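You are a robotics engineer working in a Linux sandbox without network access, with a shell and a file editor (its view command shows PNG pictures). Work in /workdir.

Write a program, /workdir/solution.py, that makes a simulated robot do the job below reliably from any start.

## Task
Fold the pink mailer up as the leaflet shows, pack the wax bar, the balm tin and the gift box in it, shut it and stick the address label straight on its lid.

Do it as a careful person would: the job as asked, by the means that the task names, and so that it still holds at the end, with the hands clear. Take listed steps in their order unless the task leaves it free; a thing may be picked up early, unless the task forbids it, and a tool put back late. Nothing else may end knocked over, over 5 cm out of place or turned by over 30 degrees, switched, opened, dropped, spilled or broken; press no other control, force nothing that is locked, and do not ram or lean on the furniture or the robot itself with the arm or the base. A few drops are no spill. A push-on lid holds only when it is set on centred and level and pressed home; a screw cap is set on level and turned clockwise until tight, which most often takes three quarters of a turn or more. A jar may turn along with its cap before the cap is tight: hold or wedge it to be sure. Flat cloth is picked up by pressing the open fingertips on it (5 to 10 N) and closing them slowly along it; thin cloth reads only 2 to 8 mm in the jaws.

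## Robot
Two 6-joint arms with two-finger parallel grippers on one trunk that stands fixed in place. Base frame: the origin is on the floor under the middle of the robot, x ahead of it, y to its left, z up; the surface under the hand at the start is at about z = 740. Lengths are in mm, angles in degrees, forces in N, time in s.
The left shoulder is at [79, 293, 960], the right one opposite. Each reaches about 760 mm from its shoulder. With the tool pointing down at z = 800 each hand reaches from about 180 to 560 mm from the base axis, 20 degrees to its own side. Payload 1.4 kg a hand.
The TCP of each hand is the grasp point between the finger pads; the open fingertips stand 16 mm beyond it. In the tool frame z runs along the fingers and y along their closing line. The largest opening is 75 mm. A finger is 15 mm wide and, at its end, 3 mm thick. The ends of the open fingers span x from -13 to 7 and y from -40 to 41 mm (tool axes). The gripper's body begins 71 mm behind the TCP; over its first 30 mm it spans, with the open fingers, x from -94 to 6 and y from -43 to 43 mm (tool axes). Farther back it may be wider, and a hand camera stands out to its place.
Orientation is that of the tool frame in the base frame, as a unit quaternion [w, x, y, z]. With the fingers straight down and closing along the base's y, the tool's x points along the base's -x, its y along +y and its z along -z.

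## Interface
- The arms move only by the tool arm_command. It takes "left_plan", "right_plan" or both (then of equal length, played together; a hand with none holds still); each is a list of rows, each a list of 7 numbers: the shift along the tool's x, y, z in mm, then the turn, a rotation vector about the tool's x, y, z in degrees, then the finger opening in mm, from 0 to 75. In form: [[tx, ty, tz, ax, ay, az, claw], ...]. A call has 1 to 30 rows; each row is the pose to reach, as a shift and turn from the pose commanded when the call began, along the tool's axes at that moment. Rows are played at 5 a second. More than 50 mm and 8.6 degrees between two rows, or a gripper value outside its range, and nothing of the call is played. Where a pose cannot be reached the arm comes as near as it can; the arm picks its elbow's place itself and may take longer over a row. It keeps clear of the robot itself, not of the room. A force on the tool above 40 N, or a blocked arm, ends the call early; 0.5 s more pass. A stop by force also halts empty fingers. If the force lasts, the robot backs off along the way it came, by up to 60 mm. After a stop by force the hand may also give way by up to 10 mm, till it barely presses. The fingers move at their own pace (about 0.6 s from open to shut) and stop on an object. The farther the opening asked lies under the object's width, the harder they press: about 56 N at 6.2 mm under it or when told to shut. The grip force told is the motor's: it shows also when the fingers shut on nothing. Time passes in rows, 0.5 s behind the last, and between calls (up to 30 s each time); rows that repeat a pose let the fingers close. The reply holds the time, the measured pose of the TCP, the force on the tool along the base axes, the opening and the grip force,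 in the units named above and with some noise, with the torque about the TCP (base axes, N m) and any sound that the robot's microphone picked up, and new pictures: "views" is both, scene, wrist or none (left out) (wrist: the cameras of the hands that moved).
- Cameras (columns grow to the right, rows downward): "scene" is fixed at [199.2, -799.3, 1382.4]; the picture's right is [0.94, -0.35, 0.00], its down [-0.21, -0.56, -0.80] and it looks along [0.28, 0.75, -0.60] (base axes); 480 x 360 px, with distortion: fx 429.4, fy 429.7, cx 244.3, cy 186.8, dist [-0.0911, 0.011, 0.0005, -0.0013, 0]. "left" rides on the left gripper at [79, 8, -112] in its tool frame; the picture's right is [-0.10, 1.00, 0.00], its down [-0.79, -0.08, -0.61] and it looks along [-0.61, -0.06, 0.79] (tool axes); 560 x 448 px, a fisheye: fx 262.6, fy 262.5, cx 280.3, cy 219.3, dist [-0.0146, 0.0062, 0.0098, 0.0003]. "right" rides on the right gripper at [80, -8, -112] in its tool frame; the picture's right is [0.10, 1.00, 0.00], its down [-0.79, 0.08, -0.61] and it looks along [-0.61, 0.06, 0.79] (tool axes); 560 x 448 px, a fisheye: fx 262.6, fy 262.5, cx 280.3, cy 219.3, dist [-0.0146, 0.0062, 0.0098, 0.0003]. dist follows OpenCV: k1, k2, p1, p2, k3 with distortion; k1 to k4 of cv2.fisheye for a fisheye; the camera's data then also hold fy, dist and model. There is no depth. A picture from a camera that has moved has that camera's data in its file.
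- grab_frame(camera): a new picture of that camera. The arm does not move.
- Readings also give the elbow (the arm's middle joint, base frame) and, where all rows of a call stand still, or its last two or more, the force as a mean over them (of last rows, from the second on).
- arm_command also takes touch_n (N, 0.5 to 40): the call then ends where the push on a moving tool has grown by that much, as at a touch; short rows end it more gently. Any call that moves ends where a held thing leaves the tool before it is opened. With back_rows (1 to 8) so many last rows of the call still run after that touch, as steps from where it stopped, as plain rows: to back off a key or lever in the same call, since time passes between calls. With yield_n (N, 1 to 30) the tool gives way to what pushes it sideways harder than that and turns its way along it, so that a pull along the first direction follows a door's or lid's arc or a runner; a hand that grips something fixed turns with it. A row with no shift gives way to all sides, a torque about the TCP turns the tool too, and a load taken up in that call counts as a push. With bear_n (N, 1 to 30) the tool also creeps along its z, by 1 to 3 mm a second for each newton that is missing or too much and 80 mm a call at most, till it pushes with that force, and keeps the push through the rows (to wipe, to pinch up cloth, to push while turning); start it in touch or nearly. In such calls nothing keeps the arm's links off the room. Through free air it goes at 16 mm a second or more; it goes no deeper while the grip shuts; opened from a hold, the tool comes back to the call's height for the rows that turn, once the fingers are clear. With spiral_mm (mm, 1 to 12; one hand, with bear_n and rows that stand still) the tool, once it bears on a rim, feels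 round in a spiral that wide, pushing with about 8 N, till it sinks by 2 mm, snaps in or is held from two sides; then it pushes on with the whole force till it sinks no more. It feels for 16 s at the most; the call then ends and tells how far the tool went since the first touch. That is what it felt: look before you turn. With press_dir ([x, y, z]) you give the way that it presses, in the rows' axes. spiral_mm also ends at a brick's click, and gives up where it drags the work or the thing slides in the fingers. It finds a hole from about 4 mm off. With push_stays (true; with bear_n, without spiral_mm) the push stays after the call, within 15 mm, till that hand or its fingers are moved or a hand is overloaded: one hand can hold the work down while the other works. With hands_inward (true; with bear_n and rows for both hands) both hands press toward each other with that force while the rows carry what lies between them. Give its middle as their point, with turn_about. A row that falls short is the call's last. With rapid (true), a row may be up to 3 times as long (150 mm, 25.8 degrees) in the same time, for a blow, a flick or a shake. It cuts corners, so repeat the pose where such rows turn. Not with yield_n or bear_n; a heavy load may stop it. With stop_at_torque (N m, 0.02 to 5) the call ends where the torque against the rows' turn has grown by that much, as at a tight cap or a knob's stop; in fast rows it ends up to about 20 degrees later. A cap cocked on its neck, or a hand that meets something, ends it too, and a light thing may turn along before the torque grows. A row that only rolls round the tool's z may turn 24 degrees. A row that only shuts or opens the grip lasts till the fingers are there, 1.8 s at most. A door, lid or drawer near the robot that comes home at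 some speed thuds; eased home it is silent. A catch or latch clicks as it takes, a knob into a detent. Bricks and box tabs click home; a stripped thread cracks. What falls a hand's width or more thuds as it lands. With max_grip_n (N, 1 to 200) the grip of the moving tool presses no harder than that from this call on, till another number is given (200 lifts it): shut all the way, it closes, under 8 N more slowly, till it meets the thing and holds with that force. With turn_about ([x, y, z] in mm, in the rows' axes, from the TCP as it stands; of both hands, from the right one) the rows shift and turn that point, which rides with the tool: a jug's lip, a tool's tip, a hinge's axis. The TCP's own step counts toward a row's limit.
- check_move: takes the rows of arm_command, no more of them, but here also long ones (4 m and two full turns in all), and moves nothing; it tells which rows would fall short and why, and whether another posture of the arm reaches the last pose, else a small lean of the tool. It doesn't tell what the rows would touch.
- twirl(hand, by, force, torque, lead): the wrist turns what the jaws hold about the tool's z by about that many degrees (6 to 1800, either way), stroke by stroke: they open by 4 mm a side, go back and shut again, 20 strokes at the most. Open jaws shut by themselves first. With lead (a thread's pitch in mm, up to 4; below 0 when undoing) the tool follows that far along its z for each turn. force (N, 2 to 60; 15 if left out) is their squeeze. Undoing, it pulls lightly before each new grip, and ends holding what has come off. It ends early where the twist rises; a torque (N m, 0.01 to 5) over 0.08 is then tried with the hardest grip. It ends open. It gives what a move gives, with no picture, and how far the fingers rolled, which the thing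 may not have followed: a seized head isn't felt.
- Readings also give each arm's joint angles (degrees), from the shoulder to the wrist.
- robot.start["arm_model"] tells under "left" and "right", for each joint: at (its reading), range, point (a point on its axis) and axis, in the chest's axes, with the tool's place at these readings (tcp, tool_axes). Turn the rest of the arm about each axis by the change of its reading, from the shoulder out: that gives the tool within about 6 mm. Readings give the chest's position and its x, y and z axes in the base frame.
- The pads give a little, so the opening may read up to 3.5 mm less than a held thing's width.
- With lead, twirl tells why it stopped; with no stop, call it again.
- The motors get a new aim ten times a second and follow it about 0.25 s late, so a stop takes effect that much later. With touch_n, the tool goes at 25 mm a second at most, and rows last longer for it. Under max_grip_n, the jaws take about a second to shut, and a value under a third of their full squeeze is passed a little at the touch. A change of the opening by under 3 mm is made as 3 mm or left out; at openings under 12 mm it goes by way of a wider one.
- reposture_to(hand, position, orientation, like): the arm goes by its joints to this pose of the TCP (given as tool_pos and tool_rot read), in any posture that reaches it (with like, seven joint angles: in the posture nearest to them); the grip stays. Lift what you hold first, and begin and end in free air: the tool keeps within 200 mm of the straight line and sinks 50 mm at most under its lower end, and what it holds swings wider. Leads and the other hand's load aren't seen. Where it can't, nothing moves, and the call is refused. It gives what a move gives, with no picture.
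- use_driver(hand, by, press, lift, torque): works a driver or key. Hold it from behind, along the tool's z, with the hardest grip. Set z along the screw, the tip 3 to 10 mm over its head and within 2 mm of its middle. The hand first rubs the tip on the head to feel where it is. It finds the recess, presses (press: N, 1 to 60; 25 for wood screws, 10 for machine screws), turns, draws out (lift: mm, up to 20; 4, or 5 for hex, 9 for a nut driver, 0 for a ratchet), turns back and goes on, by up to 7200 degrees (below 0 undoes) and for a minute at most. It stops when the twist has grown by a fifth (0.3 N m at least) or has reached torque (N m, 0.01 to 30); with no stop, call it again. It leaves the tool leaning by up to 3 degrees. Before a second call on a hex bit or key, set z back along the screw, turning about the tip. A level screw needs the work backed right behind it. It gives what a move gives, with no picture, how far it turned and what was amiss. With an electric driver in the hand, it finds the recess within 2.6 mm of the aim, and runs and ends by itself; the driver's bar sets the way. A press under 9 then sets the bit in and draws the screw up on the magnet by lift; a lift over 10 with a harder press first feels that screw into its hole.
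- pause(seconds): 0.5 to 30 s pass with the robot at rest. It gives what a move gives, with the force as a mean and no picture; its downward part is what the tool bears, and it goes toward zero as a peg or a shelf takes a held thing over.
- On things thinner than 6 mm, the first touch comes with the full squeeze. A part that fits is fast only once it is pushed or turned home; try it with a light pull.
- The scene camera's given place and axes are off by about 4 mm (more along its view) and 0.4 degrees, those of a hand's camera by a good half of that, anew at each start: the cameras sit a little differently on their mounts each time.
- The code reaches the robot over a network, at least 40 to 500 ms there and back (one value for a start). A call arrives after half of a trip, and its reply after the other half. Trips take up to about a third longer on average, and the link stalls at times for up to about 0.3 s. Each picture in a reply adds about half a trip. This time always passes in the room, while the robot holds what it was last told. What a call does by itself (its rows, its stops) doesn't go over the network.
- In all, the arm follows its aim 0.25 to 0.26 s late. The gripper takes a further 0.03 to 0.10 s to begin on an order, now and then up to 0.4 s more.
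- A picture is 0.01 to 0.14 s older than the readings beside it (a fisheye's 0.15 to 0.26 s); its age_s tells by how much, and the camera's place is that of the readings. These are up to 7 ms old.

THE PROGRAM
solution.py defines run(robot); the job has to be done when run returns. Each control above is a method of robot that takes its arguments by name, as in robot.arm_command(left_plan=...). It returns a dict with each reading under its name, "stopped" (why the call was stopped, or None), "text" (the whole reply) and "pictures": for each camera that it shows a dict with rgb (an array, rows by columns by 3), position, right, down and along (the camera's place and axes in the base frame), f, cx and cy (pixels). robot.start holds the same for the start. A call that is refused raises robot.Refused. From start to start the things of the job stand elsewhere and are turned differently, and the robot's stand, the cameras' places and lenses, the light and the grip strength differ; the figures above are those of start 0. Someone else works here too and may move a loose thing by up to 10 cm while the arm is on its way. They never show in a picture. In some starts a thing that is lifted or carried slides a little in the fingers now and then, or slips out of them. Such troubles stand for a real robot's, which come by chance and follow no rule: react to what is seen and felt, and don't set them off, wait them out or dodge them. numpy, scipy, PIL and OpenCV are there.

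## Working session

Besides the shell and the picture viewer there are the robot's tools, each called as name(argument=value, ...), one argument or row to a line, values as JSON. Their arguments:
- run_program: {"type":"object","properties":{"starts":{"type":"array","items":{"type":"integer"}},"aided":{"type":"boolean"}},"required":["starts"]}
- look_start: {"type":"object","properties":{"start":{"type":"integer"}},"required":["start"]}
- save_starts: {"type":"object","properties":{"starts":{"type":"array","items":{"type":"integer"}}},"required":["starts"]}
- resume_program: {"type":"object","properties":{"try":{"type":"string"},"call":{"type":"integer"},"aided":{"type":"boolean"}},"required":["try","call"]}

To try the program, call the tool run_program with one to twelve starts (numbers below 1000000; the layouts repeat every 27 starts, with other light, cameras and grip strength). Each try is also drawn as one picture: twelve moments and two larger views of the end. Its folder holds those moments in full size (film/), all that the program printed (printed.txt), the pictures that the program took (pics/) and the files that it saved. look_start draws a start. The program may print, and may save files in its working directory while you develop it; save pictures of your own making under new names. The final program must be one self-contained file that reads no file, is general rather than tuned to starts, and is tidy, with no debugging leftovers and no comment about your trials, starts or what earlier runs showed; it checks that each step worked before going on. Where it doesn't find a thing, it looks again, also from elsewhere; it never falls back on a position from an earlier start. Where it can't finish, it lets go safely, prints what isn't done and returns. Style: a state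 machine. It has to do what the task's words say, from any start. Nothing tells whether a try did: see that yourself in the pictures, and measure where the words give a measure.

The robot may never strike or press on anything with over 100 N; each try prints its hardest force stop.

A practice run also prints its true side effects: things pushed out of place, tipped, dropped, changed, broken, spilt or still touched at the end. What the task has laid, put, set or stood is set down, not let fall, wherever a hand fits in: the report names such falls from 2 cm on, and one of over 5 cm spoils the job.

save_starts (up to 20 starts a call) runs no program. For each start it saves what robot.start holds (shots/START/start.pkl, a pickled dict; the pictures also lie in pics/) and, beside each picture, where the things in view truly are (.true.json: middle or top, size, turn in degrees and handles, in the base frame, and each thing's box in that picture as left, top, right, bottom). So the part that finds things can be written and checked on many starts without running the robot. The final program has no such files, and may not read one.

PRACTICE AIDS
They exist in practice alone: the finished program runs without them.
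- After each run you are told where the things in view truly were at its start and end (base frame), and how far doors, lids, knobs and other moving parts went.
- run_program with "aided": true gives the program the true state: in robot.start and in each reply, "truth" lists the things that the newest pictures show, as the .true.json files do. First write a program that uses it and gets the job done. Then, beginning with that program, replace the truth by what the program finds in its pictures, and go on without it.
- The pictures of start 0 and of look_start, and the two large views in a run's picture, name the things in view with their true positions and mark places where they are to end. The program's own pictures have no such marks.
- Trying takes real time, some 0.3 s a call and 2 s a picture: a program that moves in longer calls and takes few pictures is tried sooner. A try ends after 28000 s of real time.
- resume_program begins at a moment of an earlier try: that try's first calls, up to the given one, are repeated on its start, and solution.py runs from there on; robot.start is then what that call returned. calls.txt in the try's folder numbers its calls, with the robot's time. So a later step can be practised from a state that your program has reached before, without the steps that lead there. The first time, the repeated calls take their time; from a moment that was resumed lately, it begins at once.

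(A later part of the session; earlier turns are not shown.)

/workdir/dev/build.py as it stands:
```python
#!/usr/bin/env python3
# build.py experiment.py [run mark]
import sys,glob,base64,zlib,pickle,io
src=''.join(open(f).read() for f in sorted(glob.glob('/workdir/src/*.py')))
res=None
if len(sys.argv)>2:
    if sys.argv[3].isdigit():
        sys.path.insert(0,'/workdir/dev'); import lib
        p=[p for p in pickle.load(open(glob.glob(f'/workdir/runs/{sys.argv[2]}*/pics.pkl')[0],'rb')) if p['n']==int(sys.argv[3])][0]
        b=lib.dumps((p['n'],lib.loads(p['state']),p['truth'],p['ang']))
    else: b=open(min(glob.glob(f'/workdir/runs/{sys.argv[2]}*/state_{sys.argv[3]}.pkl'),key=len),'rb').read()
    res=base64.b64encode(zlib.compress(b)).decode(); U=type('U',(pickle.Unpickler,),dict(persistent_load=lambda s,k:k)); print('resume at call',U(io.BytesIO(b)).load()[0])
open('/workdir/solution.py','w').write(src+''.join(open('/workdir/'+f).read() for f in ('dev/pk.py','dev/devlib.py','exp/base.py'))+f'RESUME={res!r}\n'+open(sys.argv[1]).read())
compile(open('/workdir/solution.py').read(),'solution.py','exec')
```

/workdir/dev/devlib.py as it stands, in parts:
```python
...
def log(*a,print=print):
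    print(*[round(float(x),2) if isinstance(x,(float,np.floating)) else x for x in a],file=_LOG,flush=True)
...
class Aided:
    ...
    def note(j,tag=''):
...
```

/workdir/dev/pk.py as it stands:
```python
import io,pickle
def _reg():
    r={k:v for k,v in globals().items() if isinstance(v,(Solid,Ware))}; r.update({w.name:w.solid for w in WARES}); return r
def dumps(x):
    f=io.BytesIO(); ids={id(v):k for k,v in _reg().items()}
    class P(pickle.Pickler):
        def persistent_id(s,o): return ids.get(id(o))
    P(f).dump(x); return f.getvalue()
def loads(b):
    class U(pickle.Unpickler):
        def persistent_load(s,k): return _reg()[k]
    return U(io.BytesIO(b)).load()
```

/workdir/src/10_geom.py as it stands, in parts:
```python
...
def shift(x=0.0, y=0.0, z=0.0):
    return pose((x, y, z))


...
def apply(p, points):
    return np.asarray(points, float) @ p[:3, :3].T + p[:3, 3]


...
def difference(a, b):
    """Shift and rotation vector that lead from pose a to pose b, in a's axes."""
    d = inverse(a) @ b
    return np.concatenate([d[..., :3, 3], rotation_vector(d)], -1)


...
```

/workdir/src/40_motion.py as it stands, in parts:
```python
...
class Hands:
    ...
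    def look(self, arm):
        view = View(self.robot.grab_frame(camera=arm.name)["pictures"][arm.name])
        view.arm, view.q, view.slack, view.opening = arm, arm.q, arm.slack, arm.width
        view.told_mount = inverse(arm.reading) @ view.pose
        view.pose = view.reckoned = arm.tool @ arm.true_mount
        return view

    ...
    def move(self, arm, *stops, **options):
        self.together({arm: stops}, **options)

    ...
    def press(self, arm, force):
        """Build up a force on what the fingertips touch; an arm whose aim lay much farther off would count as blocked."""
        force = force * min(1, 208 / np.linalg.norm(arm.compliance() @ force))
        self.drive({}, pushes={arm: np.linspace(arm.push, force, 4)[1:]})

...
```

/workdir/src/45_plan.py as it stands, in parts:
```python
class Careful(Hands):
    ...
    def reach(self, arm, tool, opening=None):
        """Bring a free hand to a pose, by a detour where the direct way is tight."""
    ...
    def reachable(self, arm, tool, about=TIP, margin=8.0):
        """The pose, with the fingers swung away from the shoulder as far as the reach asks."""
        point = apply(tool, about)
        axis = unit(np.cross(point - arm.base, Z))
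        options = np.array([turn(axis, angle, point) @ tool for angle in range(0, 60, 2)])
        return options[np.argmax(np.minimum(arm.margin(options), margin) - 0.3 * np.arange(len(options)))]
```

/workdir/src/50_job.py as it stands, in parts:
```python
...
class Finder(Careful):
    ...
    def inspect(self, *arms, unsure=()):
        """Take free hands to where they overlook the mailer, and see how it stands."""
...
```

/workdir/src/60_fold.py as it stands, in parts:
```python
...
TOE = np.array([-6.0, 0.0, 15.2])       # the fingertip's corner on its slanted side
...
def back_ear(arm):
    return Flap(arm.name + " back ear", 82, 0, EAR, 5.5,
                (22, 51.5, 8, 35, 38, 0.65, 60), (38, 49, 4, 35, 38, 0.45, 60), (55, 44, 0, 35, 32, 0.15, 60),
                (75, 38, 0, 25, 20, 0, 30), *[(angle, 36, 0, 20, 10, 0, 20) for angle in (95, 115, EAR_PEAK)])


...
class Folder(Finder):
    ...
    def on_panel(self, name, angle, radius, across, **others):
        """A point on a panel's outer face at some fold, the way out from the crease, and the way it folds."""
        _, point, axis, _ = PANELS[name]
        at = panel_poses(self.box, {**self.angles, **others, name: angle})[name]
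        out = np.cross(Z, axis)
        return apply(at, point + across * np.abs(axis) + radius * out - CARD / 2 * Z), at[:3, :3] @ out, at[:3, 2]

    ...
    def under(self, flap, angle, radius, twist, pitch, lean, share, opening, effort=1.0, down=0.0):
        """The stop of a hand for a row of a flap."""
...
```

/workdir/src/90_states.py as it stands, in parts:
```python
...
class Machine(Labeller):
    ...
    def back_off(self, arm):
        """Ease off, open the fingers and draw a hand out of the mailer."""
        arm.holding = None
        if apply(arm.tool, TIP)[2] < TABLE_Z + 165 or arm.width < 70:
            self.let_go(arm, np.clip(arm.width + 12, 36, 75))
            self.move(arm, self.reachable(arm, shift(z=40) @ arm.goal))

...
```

```bash
cd /workdir && cat src/60_fold.py
```

```text
# ---------------------------------------------------------------- folding

TOE = np.array([-6.0, 0.0, 15.2])       # the fingertip's corner on its slanted side
HEEL = np.array([6.0, 0.0, 15.2])       # and that on its straight side
PALM = np.array([6.0, 0.0, -71.0])      # the edge of the hand's body between the fingers
CREASE_TORQUE = 1.2                     # N mm for each mm of a crease that is being folded
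PIN_FORCE = 23
FRONT_PEAK = 146                        # creased so far, the front wall stays upright
EAR_PEAK = 135
ROLLING = np.transpose([                # a side wall's roll; the finger's radius and lean, the opening, the effort
    (10, 48, 45, 0, 1), (25, 48, 45, 60, 1), (45, 48, 40, 72, 1), (70, 47, 33, 74, 1),
    (95, 46, 22, 66, 1), (120, 46, 10, 53, 1), (142, 47, 2, 42, 0.6)])


def springs_back_to(angle):
    return 0.56 * max(angle - 12.5, 0)


class Flap:
    """A flat flap, and how a finger raises it: one corner of its tip lifts the edge, the other slips in under it.

    A row holds the flap's angle, the finger's distance from the crease, the hand's twist, pitch and lean,
    the share of the force that acts along the flap, and the opening.
    """

    def __init__(self, name, across, yaw, length, force, *rows):
        self.name, self.across, self.yaw, self.length, self.force = name, across, yaw, length, force
        self.finger = np.sign(np.cross(Z, PANELS[name][2]) @ turn(Z, yaw)[:3, 1])
        self.table = 0.0        # the height at which the finger has felt the table
        lift = atan2(7.5, length)
        self.landing = (0, length + 8, -8, 0, 6, 0, 60)
        self.lifting = [(0.7 * lift, length, -8, 25, 6, 1, 60), (lift, length, -8, 35, 35, 1, 60),
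                        (lift, length, 8, 35, 35, 0.9, 60)]
        self.rows = rows


def front_wall(arm):
    return Flap("front", arm.side * 45, -arm.side * 90, WALL, 9.0,
                (20, 65, 8, 38, 38, 0.9, 60), (35, 62, 4, 40, 38, 0.6, 60), (50, 58, 0, 42, 35, 0.3, 60),
                (70, 54, 0, 45, 25, 0, 30))


def back_ear(arm):
    return Flap(arm.name + " back ear", 82, 0, EAR, 5.5,
                (22, 51.5, 8, 35, 38, 0.65, 60), (38, 49, 4, 35, 38, 0.45, 60), (55, 44, 0, 35, 32, 0.15, 60),
                (75, 38, 0, 25, 20, 0, 30), *[(angle, 36, 0, 20, 10, 0, 20) for angle in (95, 115, EAR_PEAK)])


def side_wall(arm):
    return Flap(arm.name + " outer", 0, 0, SIDE_FLAP, 4.2,
                (11, 133, 8, 35, 42, 0.8, 60), (19, 127, 4, 30, 55, 0.4, 60), (28, 115, 0, 25, 65, 0, 50),
                (40, 100, 0, 25, 65, 0, 50), (55, 96, 0, 25, 58, 0, 50),
                *[(angle, 96, 0, 25, 50, 0, 60) for angle in (70, 85, 96)])


def finished_wall(arm):
    return {f"{arm.name} {part}": 90 for part in ("outer", "top", "inner", "front ear", "back ear")}


class Folder(Finder):

    def along(self, *direction):
        return self.box[:3, :3] @ direction

    def on_panel(self, name, angle, radius, across, **others):
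        """A point on a panel's outer face at some fold, the way out from the crease, and the way it folds."""
        _, point, axis, _ = PANELS[name]
        at = panel_poses(self.box, {**self.angles, **others, name: angle})[name]
        out = np.cross(Z, axis)
        return apply(at, point + across * np.abs(axis) + radius * out - CARD / 2 * Z), at[:3, :3] @ out, at[:3, 2]

    def pushing(self, name, angle, radius, across, attitude, opening=None, edgewise=0.0, effort=1.0, **others):
        """The stop at which a hand holds a panel at an angle, against its crease."""
        point, out, onward = self.on_panel(name, angle, radius, across, **others)
        _, _, axis, outline = PANELS[name]
        force = effort * CREASE_TORQUE * np.ptp(outline @ axis) * min(angle / 12.5, 1) / radius
        return Stop(pose(point, self.box[:3, :3]) @ attitude, opening, force * onward - edgewise * out,
                    {**others, name: angle})

    def pin(self, arm, places):
        """Hold the mailer down with the open fingertips."""
        def way(y, yaw, pitch):
            return [Stop(self.hand((51, arm.side * y, CARD + 7 * sin(pitch)), -arm.side * yaw, pitch), 60)]

        stop, = way(*self.roomiest(arm, way, places, (90, 65, 45), (45, 35, 25, 15, 8)))
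        self.reach(arm, self.reachable(arm, shift(z=80) @ stop.tool), stop.opening)
        self.move(arm, stop)
        self.press(arm, -PIN_FORCE * Z)
        arm.holding = "floor"

    def unpin(self, *arms, rise=90.0):
        for arm in arms:
            arm.holding = None
        self.together({arm: [Stop(arm.tool), shift(z=8) @ arm.tool] for arm in arms}, stride=3)
        self.together({arm: [self.reachable(arm, shift(z=rise) @ arm.goal)] for arm in arms})

    def drag(self, target):
        """Slide the flat blank with the fingertips of both hands."""
        def hold(arm, box, yaw, y, lean):
            return box @ hand_pose((0, arm.side * y, CARD + 2), -arm.side * yaw, 12, arm.side * lean)

        ways, holds = {}, {}
        for arm in self.arms:
            choice = self.roomiest(arm, lambda *choice: [Stop(hold(arm, box, *choice), 0) for box in (self.box, target)],
                                   (15, 45, 70), (140, 120, 105), (0, 15))
            first, last, holds[arm] = [hold(arm, box, *choice) for box in (self.box, target, pose())]
            self.reach(arm, shift(z=40) @ first, 0)
            way = apply(last, TIP) - apply(first, TIP)
            push = 3.7 * way / max(np.linalg.norm(way), 4) - 7 * Z
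            ways[arm] = [first, *[Stop(first, push=-7 * Z)] * 2, Stop(first, push=push), Stop(last, push=push)]
        self.together(ways, stride=8, twist=2)
        self.steer({arm: way[-1:] * 4 for arm, way in ways.items()}, leeway=40)
        left, right = [apply(arm.tool, TIP) for arm in self.arms]
        self.box = on_table(*left[:2], atan2(*(left - right)[1::-1]) - 90) @ shift(y=-apply(holds[self.left], TIP)[1])
        self.note('dragged')
        self.unpin(*self.arms)

    def slide(self, arm, target):
        """Move the blank by its raised front wall."""
        wall = self.angles["front"]

        def way(pitch):
            upright = hand_pose((-HALF_DEPTH, arm.side * 30, 45), -arm.side * 90, pitch)
            return [Stop(self.box @ turn(Y, wall - 90, PANELS["front"][1]) @ upright, 36, angles={"front": wall})]

        grasp, = way(*self.roomiest(arm, way, (30, 20, 40)))
        self.reach(arm, grasp.tool @ shift(z=-45), 36)
        self.move(arm, grasp)
        self.grip(arm, 0, max_grip_n=45)
        self.holds(arm, "front", 1, 5)
        self.carry(target)
        self.let_go(arm)

    def under(self, flap, angle, radius, twist, pitch, lean, share, opening, effort=1.0, down=0.0):
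        """The stop of a hand for a row of a flap."""
        attitude = hand_pose((0, 0, flap.table), flap.yaw + flap.finger * twist, pitch, -flap.finger * lean,
                             TOE + flap.finger * opening / 2 * Y)
        stop = self.pushing(flap.name, angle, radius, flap.across, attitude, opening,
                            share * flap.force * (1 + 0.12 * min(self.attempt, 2)), effort)
        stop.push -= down * Z
        return stop

    def scoop(self, arm, flap):
        """Fold a flap up from the table; where it stands ajar, the finger joins its way there."""
        raised, pinning = self.angles.get(flap.name, 0), self.other(arm)
        if flap.length * sin(raised) < 8:
            self.lift_edge(arm, flap)
            rows = flap.rows
        else:
            rows = [(*row[:5], 0.7 * row[5], row[6], row[0] > raised)
                    for row in (flap.lifting[-1], *flap.rows) if row[0] > 0.7 * raised - 5]
            beside = self.under(flap, rows[0][0], flap.length + 12, *rows[0][2:5], 0, rows[0][6], 0)
            self.reach(arm, self.reachable(arm, shift(z=20) @ beside.tool), beside.opening)
            self.move(arm, beside)
        self.together({arm: [self.under(flap, *row) for row in rows],
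                       pinning: [Stop(pinning.goal, push=pinning.push * (row[5], row[5], 1)) for row in rows]},
                      stride=5 + flap.length / 50)
        self.note('over')

    def lift_edge(self, arm, flap):
        """Feel for the table beside a flat flap, push against its edge, and lift it by friction."""
        def toe():
            """How far the fingertip's corner is beyond the flap's edge, and how high."""
            edge, out, _ = self.on_panel(flap.name, 0, flap.length, flap.across)
            return np.array([out, Z]) @ (apply(arm.tool, TOE + flap.finger * arm.width / 2 * Y) - edge)

        beside = self.under(flap, *flap.landing)
        self.reach(arm, self.reachable(arm, shift(z=40) @ beside.tool), beside.opening)
        self.move(arm, beside, stride=15)
        self.press(arm, -5 * Z)
        if toe()[1] < -8 and not DRY:
            self.table_edge += 15
            raise Trouble("the finger finds no table beside the blank")
        flap.table = np.clip(toe()[1], -5, 6)
        self.press(self.other(arm), max(flap.force - 5.5, 0) * self.on_panel(flap.name, 0, 0, 0)[1] - PIN_FORCE * Z)
        self.move(arm, *[self.under(flap, 0, flap.length - 1, -8, 0, 6, share, 60, down=down) for share, down in (
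            (0.3, 5), (0.6, 5), (0.8, 4.5), (1, 4), (1, 3), (1, 2), (1, 2))], stride=3)
        self.note(('toe', round(float(flap.table), 1), *toe().round(1).tolist()))
        if not -20 < toe()[0] < 7.5:
            raise Trouble(f"the finger does not bear on the {flap.name}")
        self.move(arm, *[self.under(flap, *row) for row in flap.lifting], stride=4, twist=2)
        self.note('under')
        if -toe()[0] > (25 if flap.length > WALL else 45):
            raise Trouble(f"the {flap.name} has slipped off the finger")

    def raise_front(self, arm):
        flap = front_wall(arm)
        self.scoop(arm, flap)
        effort = 1.0
        for angle, tolerance in ((90, 6), (110, 6), (127, 8), (FRONT_PEAK, 2)):
            stop, onward = self.under(flap, angle, 50, 0, 45, 10, 0, 20, effort), self.on_panel("front", angle, 0, 0)[2]
            self.move(arm, stop, stride=6)
            self.note(('front', angle, round(effort, 1)))
            self.insist([arm], onward, 9, tolerance)
            effort *= arm.push @ onward / (stop.push @ onward)
        self.note('peak')
        self.call("pause", seconds=4)
        self.move(arm, *[self.under(flap, angle, 50, 0, 45, 10, 0, 20, 0) for angle in (120, 95, 72)], stride=10)
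        self.angles.update({"front": springs_back_to(FRONT_PEAK), "left front ear": -13, "right front ear": -13})
        self.move(arm, shift(z=45) @ arm.goal)

    def fold_front_ear(self, arm):
        """Straddle an ear that stands free in the air, and sweep it in with the inner face of a finger."""
        name, tilt = arm.name + " front ear", -self.angles["front"]

        def stop(pitch, wedge, angle, radius, opening=24, effort=1.0):
            attitude = turn(Y, -tilt) @ hand_pose((0, 0, 0), 0, pitch - tilt, -arm.side * wedge, HEEL + arm.side * opening / 2 * Y)
            result = self.pushing(name, angle, radius, -85, attitude, opening, 0, effort)
            result.angles = {name: max(angle, 0)}
            return result

        def way(pitch, wedge):
            wedge = max(wedge, pitch + 10)      # else the other finger catches on the wall
            first = min(self.angles.get(name, 0) - 10, -10)
            return [stop(pitch, wedge, first, EAR + 6, 40, 0), stop(pitch, wedge, first, EAR - 6, 40, 0),
                    stop(pitch, wedge, 10, EAR - 9), stop(pitch, wedge, 35, EAR - 13),
                    *[stop(pitch, np.interp(angle, (35, 95), (wedge, 5)), angle, EAR - 15) for angle in steps(35, EAR_PEAK, 20)]]

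        pitch, wedge = self.roomiest(arm, way, (20, 10, 30, 0, 40), (50, 40))
        stops = way(pitch, wedge)
        self.reach(arm, pose(self.along(0, arm.side * 15, 10)) @ stops[0].tool, stops[0].opening)
        self.move(arm, *stops, stride=8)
        self.note('swept')
        self.insist([arm], self.on_panel(name, EAR_PEAK, 0, 0)[2], 5)
        self.call("pause", seconds=5)
        rest = springs_back_to(EAR_PEAK)
        self.move(arm, *[stop(pitch, 10, angle, EAR - 15, 40, 0) for angle in steps(EAR_PEAK, rest - 12, 20)], stride=12)
        self.angles[name] = rest
        self.move(arm, Stop(arm.goal @ shift(z=-50), angles={name: rest}))

    def fold_flat_ear(self, arm):
        flap = back_ear(arm)
        self.scoop(arm, flap)
        self.insist([arm], self.on_panel(flap.name, EAR_PEAK, 0, 0)[2], 5)
        self.move(arm, *[self.under(flap, angle, 36, 0, 20, 10, 0, 30, 0) for angle in (115, 90, 62)], stride=10)
        self.angles[flap.name] = springs_back_to(EAR_PEAK)
        self.move(arm, arm.goal @ shift(z=-45))

    def on_ear(self, arm, wall, angle, opening=None, down=0.0):
        """The stop of a hand that holds a wall's ear by the faces, at an angle of that wall."""
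        _, point, axis, _ = PANELS[wall]
        return Stop(self.box @ turn(axis, angle - 90, point) @ arm.upright, opening, -down * Z,
                    {wall: angle, f"{arm.name} {wall} ear": 90})

    def take_ear(self, arm, wall):
        """Straddle an ear, however it splays, bring it square and grip it."""
        def way(pitch):
            arm.upright = hand_pose((x, arm.side * EAR_AT, z), 0, pitch)
            grasp = self.on_ear(arm, wall, self.angles.get(wall, 0), 24)
            upright = [self.on_ear(arm, wall, 89, 0)] * (wall == "front")
            return [*[Stop(pose(part * splay) @ grasp.tool @ shift(z=-back), 40, angles=grasp.angles)
                      for part, back in ((0.8, 40), (0.6, 0))], grasp, *upright]

        x, z, pitches = (28, 33, range(50, 121, 5)) if wall == "back" else (-25, 36, range(15, 41, 5))
        splay = self.along(0, arm.side * EAR * cos(self.angles[f"{arm.name} {wall} ear"]), 0)
        above, astride, grasp, *_ = way(*self.roomiest(arm, way, pitches))
        self.reach(arm, above.tool, above.opening)
        self.move(arm, astride, grasp)
        self.grip(arm, 0, max_grip_n=45)
        self.note('gripped')
        self.holds(arm, "ear", 1, 5)

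    def heave(self, arm, wall, angle, down):
        """Turn a wall by the ear that a hand holds, as far as the hand has room."""
        first = self.on_ear(arm, wall, self.angles.get(wall, 0))
        arm.upright = arm.upright @ inverse(first.tool) @ arm.goal
        stops = [self.on_ear(arm, wall, part, None, down) for part in steps(first.angles[wall], angle, 3)]
        stops[1:] = itertools.takewhile(lambda stop: self.leeway(arm, [stop]) > 4, stops[1:])
        self.move(arm, *stops, twist=4)
        self.angles.update(stops[-1].angles)
        self.note(('heaved', round(self.angles[wall])))
        return self.angles[wall]

    def carry(self, target):
        """Move the mailer by what the hands hold of it."""
        change, lift, self.box = target @ inverse(self.box), shift(z=5), target
        self.together({arm: [lift @ arm.tool, lift @ change @ arm.tool, Stop(change @ arm.tool, push=-2 * Z)]
                       if arm.holding else [arm.goal, self.lookout(arm), self.lookout(arm)]
                       for arm in self.arms}, stride=10, twist=2)
        self.note('carried')

    def hold_ears(self, arm):
        """Stand the fingertips on the floor, and shut them on the ends of both ears of a side."""
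        ears = {f"{arm.name} {part}": angle for part, angle in (("front ear", 90), ("back ear", 90), ("outer", 30))}
        outside, astride, low = [self.hand((15, arm.side * y, z), 0, 33) for y, z in ((94, 25), (EAR_AT, 20), (EAR_AT, 6))]
        self.reach(arm, outside @ shift(z=-65), 36)
        self.move(arm, Stop(outside, angles=ears), Stop(astride, 12), stride=12)
        self.move(arm, Stop(astride, 7), low, Stop(low, push=-7 * Z), stride=4)
        self.grip(arm, 0, max_grip_n=45)
        self.note('shut')
        self.holds(arm, "ears", 1, 6)
        self.press(arm, -12 * Z)
        self.note('firm')

    def holds(self, arm, part, least, most):
        """Check by the opening that the fingers have shut on as much card as they should."""
        arm.holding = part if least <= arm.width <= most or DRY else None
        if not arm.holding:
            raise Trouble(f"the {arm.name} hand has shut on {arm.width:.0f} mm")

    def let_go(self, arm, opening=36, rise=45):
        if arm.holding == "floor":
            return self.unpin(arm)
        arm.holding = None
        self.move(arm, Stop(arm.tool))
        arm.contact = TIP
        self.grip(arm, opening)
        self.move(arm, self.reachable(arm, arm.goal @ shift(z=-rise)))

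    def raise_side(self, arm):
        flap = side_wall(arm)
        self.scoop(arm, flap)
        self.move(arm, *[self.under(flap, angle, radius, 0, 25, 60, 0, 60, 0)
                         for angle, radius in ((80, 100), (60, 100), (38, 105), (35, 160))])
        self.angles[flap.name] = springs_back_to(93)

    def roll_side(self, arm):
        """Roll a side wall down over the ears with one finger while the other backs it."""
        side = arm.name

        def stop(outer, roll, pitch=48, most=45):
            top = np.interp(roll, (0, 25, 100, 160), (0, 13, 65, 80))
            radius, lean, opening, effort = [np.interp(roll, ROLLING[0], values) for values in ROLLING[1:]]
            attitude = hand_pose((0, 0, 0), 0, np.interp(outer, (45, 90), (pitch, 48)),
                                 -arm.side * min(lean + 0.6 * (90 - outer), np.interp(outer, (45, 90), (most, 45))),
                                 (5, -arm.side * opening / 2, 15.2))
            return self.pushing(side + " inner", roll - top, radius, 28, attitude, opening, 0, effort * (roll > rolled),
                                **{side + " outer": outer, side + " top": top})

        def way(*attitude):
            first = stop(raised - 10, 0.8 * rolled, *attitude)
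            beside = pose(self.along(0, arm.side * (45 - attitude[1]) / 2.5, 0)) @ first.tool
            return [Stop(beside @ shift(z=-45), first.opening), Stop(beside, angles=first.angles), first,
                    *[stop(outer, rolled + 10, *attitude) for outer in steps(raised, 90, 20)]]

        raised, rolled = self.angles[side + " outer"], min(self.rolled(arm), 110)
        above, *stops = way(*self.roomiest(arm, way, (48, 32, 16), (45, 32, 20)))
        self.reach(arm, above.tool, above.opening)
        self.move(arm, *stops, stride=12)
        self.note('upright')
        self.move(arm, *[stop(90, roll) for roll in ROLLING[0] if roll > rolled + 12], stride=6)
        self.note('rolled')

    def rolled(self, arm):
        return max(sum(self.angles.get(f"{arm.name} {part}", 0) for part in ("top", "inner")), 0)

    def lock(self, *names):
        self.locked.update(names)
        self.angles.update(dict.fromkeys(names, 90))

    def astride(self, arm, opening):
        """The stop of a hand that has a rolled wall between its fingers and its palm on top."""
        return Stop(self.hand((34, arm.side * (95 - opening / 2), 20), 0, 50), opening, -3 * Z, finished_wall(arm))

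    def square_wall(self, arm):
        arm.contact = PALM
        self.move(arm, self.astride(arm, 38), stride=4)
        with suppress(Stopped):
            self.press(arm, -24 * Z)
            self.note('squared')
            self.press(arm, -3 * Z)
        for _ in range(2):
            with suppress(Stopped):
                return self.move(arm, self.astride(arm, 12), stride=2)

    def pinch_wall(self, arm, load, opening):
        """Pinch the rolled wall flat and rock it down, so that its tabs find their slots."""
        self.press(arm, -load * Z)
        self.grip(arm, opening, max_grip_n=45)
        if not 6 < arm.width < 30 and not DRY:
            raise Trouble(f"the {arm.name} wall is not between the fingers")
        for aside, down in ((0, 16), (2, 25), (-2, 23), (0, 26)):
            if self.clicks < 2:
                self.press(arm, self.along(0, aside, -down))
        self.note('pinched')
        self.clicks += 2 * DRY

    def press_tabs(self, arm):
        """Pinch the wall hard, or just so far that its tabs stand over their slots, till both click; then press it home."""
        for load, opening in ((4, 0), (4, 9.3), (4, 10.2), (4, 8.5), (10, 7), (6, 9.8)) * 2:
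            try:
                if self.clicks < 2:
                    self.pinch_wall(arm, load, opening)
                self.grip(arm, max(arm.width + 3, 16))
                self.press(arm, -22 * Z)
            except Stopped:         # a jolt; the wall would unroll if it were let go now
                self.move(arm, self.astride(arm, 16), stride=3)
                continue
            self.note(load)
            if self.clicks >= 2:
                return

    def keep_wall(self, arm):
        """Take a wall that has clicked home by its faces."""
        grasp = self.hand((30, arm.side * 89.8, 36), 0, 40)
        if np.linalg.norm(difference(arm.goal, grasp)) > 60:
            self.reach(arm, grasp @ shift(z=-70), 36)
        self.move(arm, Stop(arm.tool), grasp, stride=6)
        arm.contact = TIP
        self.grip(arm, 0, max_grip_n=45)
        self.press(arm, -8 * Z)
        self.holds(arm, "wall", 6, 12)
```

View /workdir/runs/156_start4023/film.png

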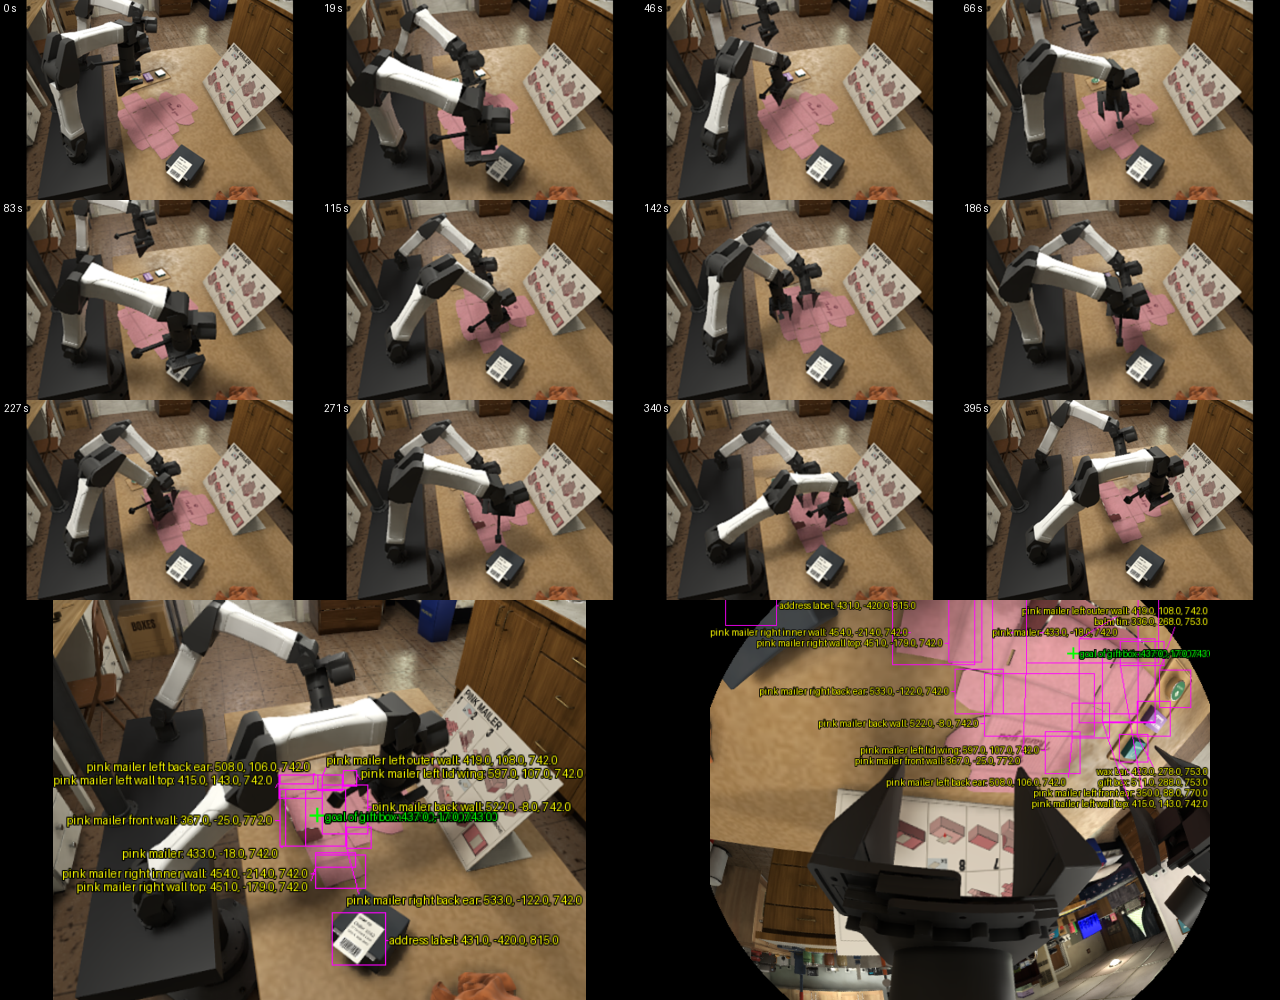

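```bash
cd /workdir && head -32 runs/156_start4023/log.txt | cut -c1-190; for f in runs/15[156]_*/log.txt; do awk '/mark folding_the_right_ears/{f=1} /mark folding_the_left_ears/{f=0} f' $f | grep "'toe'" | head -1 | sed -E "s/.*'toe', ([^)]*)\).* r (\([^)]*\)).*/\1 \2/" | tr '\n' ';'; done
```

```text
blank [370. -88. 740.] 18.0 0.96
   strays [2. 2. 3. 3.] 0.78
calibrated 18 0.78 [362.5 -94.7 740. ] 17.39 [ 1.  3.  0.  0.  0. -0.]
stand [ 760.3 -108.6] -2.0 0.68
== mark finding_the_other_things 46 t 70.5
    at wax  (174,303,4) 0 1.0
    at balm (86,308,4) 0 1.0
    at gift (262,298,4) 0 1.0
    at label (-29,-327,75) 0 1.0
== mark placing_the_blank 50 t 83.0
[54] seen (361,-94,17) [-0.8  1.3  0.1] sh1.00 
   place [460. -66.   0.  -1.  16.]
[59] ('steer', [3.6, 0.9, -7.0], [3.5, 1.3, -7.0]) [443.0, -73.0, 742.0] 1.0 0  | l (143,133,3) (-1,3,-2) F(-5,2,8) w0 r (67,-138,5) (6,-2,0) F(-3,-1,6) w0
[60] ('steer', [3.7, 0.7, -6.8], [2.9, 1.3, -6.5])  | l (143,134,3) (-1,3,-2) F(-4,1,5) w0 r (67,-138,5) (7,-2,0) F(-2,-1,6) w0
[61] ('steer', [3.7, 0.5, -6.6], [2.3, 1.3, -6.0]) [444.0, -73.0, 742.0] 1.0 0  | l (167,126,5) (22,-5,0) F(0,1,0) w0 r (68,-138,5) (7,-2,0) F(0,-1,7) w0
[62] ('steer', [1.7, 0.3, -5.3], [1.7, 1.3, -5.4]) [442.0, -72.0, 741.0] 1.0 0  | l (160,129,4) (16,-2,-1) F(3,-2,0) w0 r (68,-138,5) (8,-1,0) F(1,-2,4) w0
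[62] dragged  |
[68] seen (442,-70,2) [-0.8  0.7  0.1] sh1.00 
[71] seen (442,-71,1) [-0.5  0.2 -0.1] sh1.00 
   place [460. -66.   0.  14.  16.]
== mark raising_the_front_wall 71 t 127.4
[76] seen (443,-69,1) [-0.5  1.9 -0.3] sh1.00 
[81] ('toe', 0.1, 0.9, 1.4) [442.0, -72.0, 741.0] 2.0 0  | l (47,17,1) (-4,-3,-7) F(7,-1,24) w60 r (-93,-60,5) (-1,-5,1) F(-9,0,0) w61
[83] under front=7.1 | r (-96,-52,20) (-2,-6,-2) F(-8,2,-2) w61
[84] over [447.0, -71.0, 741.0] 4.0 0 front=67.5 | l (51,22,5) (0,1,-3) F(2,-4,17) w60 r (-59,-51,55) (2,-2,1) F(-5,-1,0) w30
[85] ('front', 90, 1.0) front=98.5 | r (-36,-49,56) (11,1,7) F(-5,1,1) w20
[86] ('front', 110, np.float64(1.0)) front=116.8 | r (-21,-48,52) (9,1,5) F(-4,1,3) w20
[87] ('front', 127, np.float64(1.0)) front=134.1 | r (-8,-48,44) (9,2,4) F(-4,2,2) w20
[88] ('front', 146, np.float64(1.0)) front=140.9 LFE=-11 RFE=-11 | r (-4,-47,39) (1,3,11) F(-6,-1,10) w20
[90] peak front=145.4 LFE=-24 RFE=-24 | r (-3,-47,36) (3,3,7) F(-6,-1,10) w20
[96] seen (448,-67,4) [-0.1  2.3 -0.1] sh1.00 front=85/84 LFE=-13/-12 RFE=-13/-12
[101] seen (448,-69,4) [-0.3  0.5  0.1] sh0.99 
0.2, 1.2, 2.9 (70,-114,6);0.2, 0.8, 1.3 (70,-114,4);0.4, 2.0, 1.0 (72,-115,4);0.3, 0.0, 0.7 (73,-113,4);0.7, 0.9, 0.8 (70,-114,4);0.8, 0.0, 0.8 (69,-112,4);1.0, 1.3, 1.0 (71,-114,4);0.6, 1.4, 0.8 (69,-114,4);-0.2, 1.3, 1.1 (71,-114,4);-0.3, 1.0, 6.5 (68,-114,9);1.4, 2.2, 2.5 (71,-115,5);0.7, 7.0, 2.6 (70,-120,5);0.2, 0.9, 0.8 (70,-114,4);0.5, 1.0, 0.9 (77,-113,4);-0.0, -0.1, -0.1 (70,-113,3);2.2, -1.3, 1.5 (70,-111,5);-0.6, 0.2, -1.0 (71,-113,2);0.4, 0.8, 1.1 (70,-114,4);0.4, 1.0, 3.0 (71,-114,6);0.1, 2.5, 0.3 (69,-115,3);1.1, 3.0, 0.8 (72,-116,4);-2.5, 1.5, -1.7 (72,-114,1);0.4, 0.2, 0.7 (71,-113,4);0.1, 1.7, -0.5 (71,-114,3);0.0, 0.3, -0.2 (71,-113,3);2.9, -0.5, 2.1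 (71,-112,5);3.1, -40.1, 6.2 (72,-74,12);0.0, 1.1, 4.6 (71,-114,8);1.0, 1.3, 1.9 (71,-114,5);0.4, -0.0, 1.3 (71,-113,4);0.2, 0.7, 1.9 (70,-114,5);1.0, -0.1, 3.2 (69,-113,6);1.1, 0.5, 0.6 (71,-113,4);1.3, 1.2, 1.4 (70,-114,4);0.9, 1.3, 1.1 (70,-114,4);
```

```bash
cd /workdir && cat exp/x.py | head -30; cat exp/full.py; sed -n '/    def set_aim/,$p' src/40_motion.py
```

```text
def experiment(j):
    first=getattr(j,j.state); j.__class__=type('J',(Job,),dict(finding_the_mailer=lambda s:first,raising_the_left_side=lambda s:None))
    j.work()
def experiment(j):
    if getattr(j,'state',None):
        first=getattr(j,j.state); j.__class__=type('J',(Job,),dict(finding_the_mailer=lambda s:first))
    j.work()
    def set_aim(self, arm):
        """Give the motors their aim outright, or the nearest that they accept; after this it is known exactly."""
        aim = arm.aim
        for part in (0, 0.15, 0.3, 0.6, 1):
            arm.aim = between(aim, arm.reading, part)
            x, y, z, w = Rotation.from_matrix(arm.aim[:3, :3]).as_quat().tolist()
            with suppress(self.robot.Refused):
                return self.call("reposture_to", hand=arm.name, position=arm.aim[:3, 3].tolist(),
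                                 orientation=[w, x, y, z], like=np.insert(arm.angles(arm.aim), 2, 0).tolist())
        raise Trouble(f"the {arm.name} arm takes no aim")

    def renew_aims(self, arms):
        for _ in range(4):
            if not any(self.set_aim(arm)["stopped"] for arm in arms):
                return
            arms = self.arms        # a stop takes the aim from both arms
        for arm in self.arms:
            arm.rest_at(arm.tool)
        raise Trouble("the arms are stopped again and again")

    def reposture(self, arm, tool):
        arm.rest_at(tool)
        self.renew_aims([arm])

    def drive(self, plans, openings=None, pushes=None, **options):
        """Play runs of motor angles, openings and forces, five a second."""
        openings = {arm: np.atleast_1d(run) for arm, run in (openings or {}).items()}
        pushes = {arm: np.atleast_2d(run) for arm, run in (pushes or {}).items()}
        count = max(len(run) for runs in (plans, openings, pushes) for run in runs.values())

        def padded(run):
            return np.asarray(run, float)[np.minimum(np.arange(count), len(run) - 1)]

        tracks = {}
        for arm in {**plans, **openings, **pushes}:
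            q = np.clip(padded(plans.get(arm, [arm.wanted])), arm.limits[:, 0] + 3, arm.limits[:, 1] - 3)
            tracks[arm] = ([arm.aim, *arm.aims(q, padded(pushes.get(arm, [arm.push])))],
                           padded(openings.get(arm, [arm.opening])))
        rows = []
        for i in range(count):
            sixes = {arm: difference(aims[i], aims[i + 1]) for arm, (aims, _) in tracks.items()}
            size = max(max(np.linalg.norm(s[:3]) / 48, np.linalg.norm(s[3:]) / 8, 1e-6) for s in sixes.values())
            rows += [{arm: (aims[i] @ nudge(sixes[arm] * part), widths[i]) for arm, (aims, widths) in tracks.items()}
                     for part in steps(0, 1, 1 / size)]
        while rows:
            turns = [max(np.linalg.norm(difference(arm.aim, row[arm][0])[3:]) for arm in row) for row in rows[:30]]
            count = np.sum(np.maximum.accumulate(turns) < 160)
            part, rows = rows[:count], rows[count:]
            arguments = {arm.name + "_plan": [[*difference(arm.aim, row[arm][0]).tolist(), float(row[arm][1])]
                                              for row in part] for arm in tracks}
            for arm in tracks:
                arm.aim, arm.opening = part[-1][arm]
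            reply = self.call("arm_command", **arguments, **options)
            short = [float(way) for way in re.findall(r"short by ([\d.]+) mm", reply["text"])]
            why = reply["stopped"] or ("out of reach" if sum(short) > 25 else "")
            slipped = "left the tool" in why
            if slipped and not any(arm.held for arm in tracks):      # a fold gave way between the fingers
                done = int(re.search(r"\d+", why + " 30").group())
                for arm in tracks:
                    arm.aim = part[:done][-1][arm][0]
                self.renew_aims(self.arms)
                rows = part[min(done, len(part) - 1):] + rows
            elif why:
                for arm in tracks:
                    arm.rest_at(arm.tool)
                self.renew_aims(self.arms)
                raise (Slipped if slipped else Stopped)(f"the arm was stopped: {why}")
            elif short:
                self.renew_aims(tracks)

    def play(self, runs, **options):
        """Play rows of motor angles, opening and force for each arm, with a gentle end."""
        rows = eased(np.stack([[np.r_[arm.wanted, arm.opening, arm.push], *run] for arm, run in runs.items()], 1))
        self.drive(*[{arm: rows[:, i, part] for i, arm in enumerate(runs)} for part in (slice(6), 6, slice(7, 10))],
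                   **options)

    def together(self, ways, stride=20.0, twist=5.0, **options):
        """Take hands along straight lines through their stops, in step with each other."""
        runs = {arm: [] for arm in ways}
        last = {arm: (arm.goal, np.r_[arm.opening, arm.push]) for arm in ways}
        for stops in zip(*ways.values()):
            stops = [stop if isinstance(stop, Stop) else Stop(stop) for stop in stops]
            sixes = [difference(last[arm][0] @ pose(TIP), stop.tool @ pose(TIP)) for arm, stop in zip(ways, stops)]
            size = max(max(np.linalg.norm(six[:3]) / stride, np.linalg.norm(six[3:]) / twist, 1) for six in sixes)
            for arm, stop in zip(ways, stops):
                self.touched.update(stop.angles)
                tool, rest = last[arm]
                last[arm] = stop.tool, np.r_[rest[0] if stop.opening is None else stop.opening, stop.push]
                parts = steps(0, 1, 1 / size)
                angles = arm.motor_angles(np.array([between(tool, stop.tool, part) for part in parts]))
                runs[arm] += list(np.c_[angles, rest + np.outer(parts, last[arm][1] - rest)])
        self.play(runs, **options)

    def move(self, arm, *stops, **options):
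        self.together({arm: stops}, **options)

    def swing(self, targets, openings=None):
        """Take hands to poses through free air, by the joints."""
        changes = {arm: arm.motor_angles(tool) - arm.wanted for arm, tool in targets.items()}
        size = np.abs(np.array([*changes.values()]) / [4, 4, 5, 6, 6, 7]).max() + 1e-6
        self.play({arm: [np.r_[arm.wanted + change * part, (openings or {}).get(arm, arm.opening), 0, 0, 0]
                         for part in steps(0, 1, 1 / size)] for arm, change in changes.items()})
        for arm, change in changes.items():
            if np.abs(arm.strain).max() < 6:
                arm.learn_friction(np.abs(change) > 4)
                continue
            self.renew_aims([arm])
            if np.abs(arm.strain).max() > 6:
                raise Trouble(f"the {arm.name} arm is held up")

    def press(self, arm, force):
        """Build up a force on what the fingertips touch; an arm whose aim lay much farther off would count as blocked."""
        force = force * min(1, 208 / np.linalg.norm(arm.compliance() @ force))
        self.drive({}, pushes={arm: np.linspace(arm.push, force, 4)[1:]})

    def insist(self, arms, direction, most, tolerance=2.0):
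        """Push harder along a direction until the fingertips have got there; gives what is still missing."""
        for attempt in range(6):
            missing = {arm: (apply(arm.goal, TIP) - apply(arm.tool, TIP)) @ direction for arm in arms}
            more = {arm: min(way / (direction @ arm.compliance() @ direction), most - arm.push @ direction, 3)
                    for arm, way in missing.items() if way > tolerance}
            if max(more.values(), default=0) < 0.2 or attempt == 5:
                return max(missing.values())
            self.drive({}, pushes={arm: arm.push + np.outer(steps(0, force, 1), direction) for arm, force in more.items()})

    def steer(self, ways, leeway=24.0, **options):
        """Take hands from stop to stop, and make up by force for what their fingertips fall short."""
        extra = {arm: np.zeros(3) for arm in ways}
        for stops in zip(*ways.values()):
            self.together({arm: [Stop(stop.tool, stop.opening, stop.push + extra[arm], stop.angles)]
                           for arm, stop in zip(ways, stops)}, stride=3, **options)
            self.note(('steer', *[arm.push.round(1).tolist() for arm in ways]))
            for arm in ways:
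                missing = apply(arm.goal, TIP) - apply(arm.tool, TIP)
                if np.linalg.norm(missing) > leeway:
                    raise Trouble(f"the {arm.name} hand is held up")
                extra[arm] += 0.7 * np.linalg.solve(arm.compliance() + np.eye(3), missing)
                extra[arm] *= min(1, 4 / (np.linalg.norm(extra[arm]) + 1e-9))

    def grip(self, arm, opening, **options):
        self.drive({}, {arm: [opening] * 2}, **options)
```

```bash
cd /workdir && cat > exp/x.py <<'E'
def experiment(j):
    arm=j.right
    for k in range(3):
        flap=back_ear(arm)
        def toe():
            edge, out, _ = j.on_panel(flap.name, 0, flap.length, flap.across)
            return np.array([out, Z, j.box[:3,0]]) @ (apply(arm.tool, TOE + flap.finger * arm.width / 2 * Y) - edge)
        def say(w): log(k,w,toe().round(1),'err',difference(arm.goal,arm.tool).round(1),'q',arm.q.round(),'strain',np.round(arm.strain,1)); j.note(w)
        beside = j.under(flap, *flap.landing)
        j.reach(arm, j.reachable(arm, shift(z=40) @ beside.tool), beside.opening); say('above')
        j.move(arm, beside, stride=15); say('beside')
        j.press(arm, -5 * Z); say('pressed'); j.look(arm)
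        flap.table = np.clip(toe()[1], -5, 6)
        j.move(arm, *[j.under(flap, 0, flap.length - 1, -8, 0, 6, share, 60, down=down) for share, down in (
            (0.3, 5), (0.6, 5), (0.8, 4.5), (1, 4), (1, 3), (1, 2), (1, 2))], stride=3); say('pushed'); j.look(arm)
        j.back_off(arm); j.inspect(arm)
E
python3 dev/build.py exp/x.py 156_start4023 'folding_the_right_ears++'
```

```text
resume at call 146
```

resume_program(
  try="156_start4023",
  call=146,
  aided=true,
)

```text
start 4023: the program ran to its end; ended at 361 s after 39 calls; force stops 0; side effects: order box is still touched; order box back is still touched; picture: runs/157_start4023/film.png
truly, at the start (base frame, mm): pink mailer middle [362.0, -96.0, 741.0], turned -73.0 degrees; wax bar middle [435.0, 245.0, 753.0], turned -79.0 degrees; pink mailer inside top [366.0, -95.0, 743.0], turned -73.0 degrees; balm tin middle [350.0, 224.0, 753.0], turned -68.0 degrees; gift box middle [521.0, 266.0, 753.0], turned -72.0 degrees; address label middle [431.0, -420.0, 815.0], turned -54.0 degrees; order tray middle [435.0, 245.0, 744.0], turned -76.0 degrees; pink mailer left inner wall middle [303.0, 92.0, 741.0], turned to 0.0 degrees (shut 90.0, open 0.0); pink mailer left wall top middle [313.0, 58.0, 741.0], turned to 0.0 degrees (shut 90.0, open 0.0); pink mailer front wall middle [277.0, -123.0, 741.0], turned to 0.0 degrees (shut 90.0, open 0.0); pink mailer left back ear middle [411.0, 40.0, 741.0], turned to 0.0 degrees (shut 90.0, open 0.0); pink mailer left outer wall middle [324.0, 24.0, 741.0], turned to -0.0 degrees (shut 90.0, open 0.0); pink mailer left front ear middle [244.0, -13.0, 741.0], turned to -0.0 degrees (shut 90.0, open 0.0); pink mailer right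 front ear middle [313.0, -232.0, 741.0], turned to -0.0 degrees (shut 90.0, open 0.0); pink mailer left lid wing middle [499.0, 58.0, 741.0], turned to 0.0 degrees (shut 90.0, open 0.0); pink mailer right outer wall middle [400.0, -216.0, 741.0], turned to -0.0 degrees (shut 90.0, open 0.0)
truly, at the end (base frame, mm): pink mailer middle [447.0, -71.0, 741.0], turned -86.0 degrees; wax bar middle [435.0, 245.0, 753.0], turned -79.0 degrees; pink mailer inside top [451.0, -70.0, 743.0], turned -86.0 degrees; balm tin middle [350.0, 224.0, 753.0], turned -68.0 degrees; address label middle [431.0, -420.0, 815.0], turned -54.0 degrees; pink mailer back wall middle [536.0, -65.0, 741.0], turned to -0.0 degrees (shut 90.0, open 0.0); pink mailer left back ear middle [527.0, 50.0, 742.0], turned to 0.0 degrees (shut 90.0, open 0.0); pink mailer left outer wall middle [439.0, 55.0, 741.0], turned to 0.0 degrees (shut 90.0, open 0.0); pink mailer left wall top middle [436.0, 91.0, 742.0], turned to 0.1 degrees (shut 90.0, open 0.0); pink mailer front wall middle [381.0, -75.0, 772.0], turned to 72.7 degrees (shut 90.0, open 0.0); pink mailer lid middle [623.0, -59.0, 741.0], turned to 0.0 degrees (shut 90.0, open 0.0); pink mailer left front ear middle [369.0, 39.0, 770.0], turned to -11.8 degrees (shut 90.0, open 0.0); pink mailer left lid wing middle [616.0, 47.0, 742.0], turned to 0.0 degrees (shut 90.0, open 0.0); pink mailer left inner wall middle [434.0, 126.0, 742.0], turned to -0.0 degrees (shut 90.0, open 0.0); pink mailer right front ear middle [411.0, -166.0, 779.0], turned to 83.5 degrees (shut 90.0, open 0.0); pink mailer right back ear middle [542.0, -180.0, 742.0], turned to 0.9 degrees (shut 90.0, open 0.0)
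truly, parts that move: pink mailer left inner wall turns from 90 (shut) to 0 (open) degrees: 0 at the start, 0 to 0 on the way, -0 at the end; pink mailer left wall top turns from 90 (shut) to 0 (open) degrees: 0 at the start, 0 to 0.1 on the way, 0.1 at the end; pink mailer front wall turns from 90 (shut) to 0 (open) degrees: 0 at the start, 0 to 146.9 on the way, 72.7 at the end; pink mailer left back ear turns from 90 (shut) to 0 (open) degrees: 0 at the start, 0 to 0 on the way, 0 at the end; pink mailer left outer wall turns from 90 (shut) to 0 (open) degrees: -0 at the start, -0 to 0.1 on the way, 0 at the end; pink mailer left front ear turns from 90 (shut) to 0 (open) degrees: -0 at the start, -27.9 to -0 on the way, -11.8 at the end; pink mailer right front ear turns from 90 (shut) to 0 (open) degrees: -0 at the start, -27.9 to 143.5 on the way, 83.5 at the end; pink mailer left lid wing turns from 90 (shut) to 0 (open) degrees: 0 at the start, 0 to 0.1 on the way, 0 at the end
```

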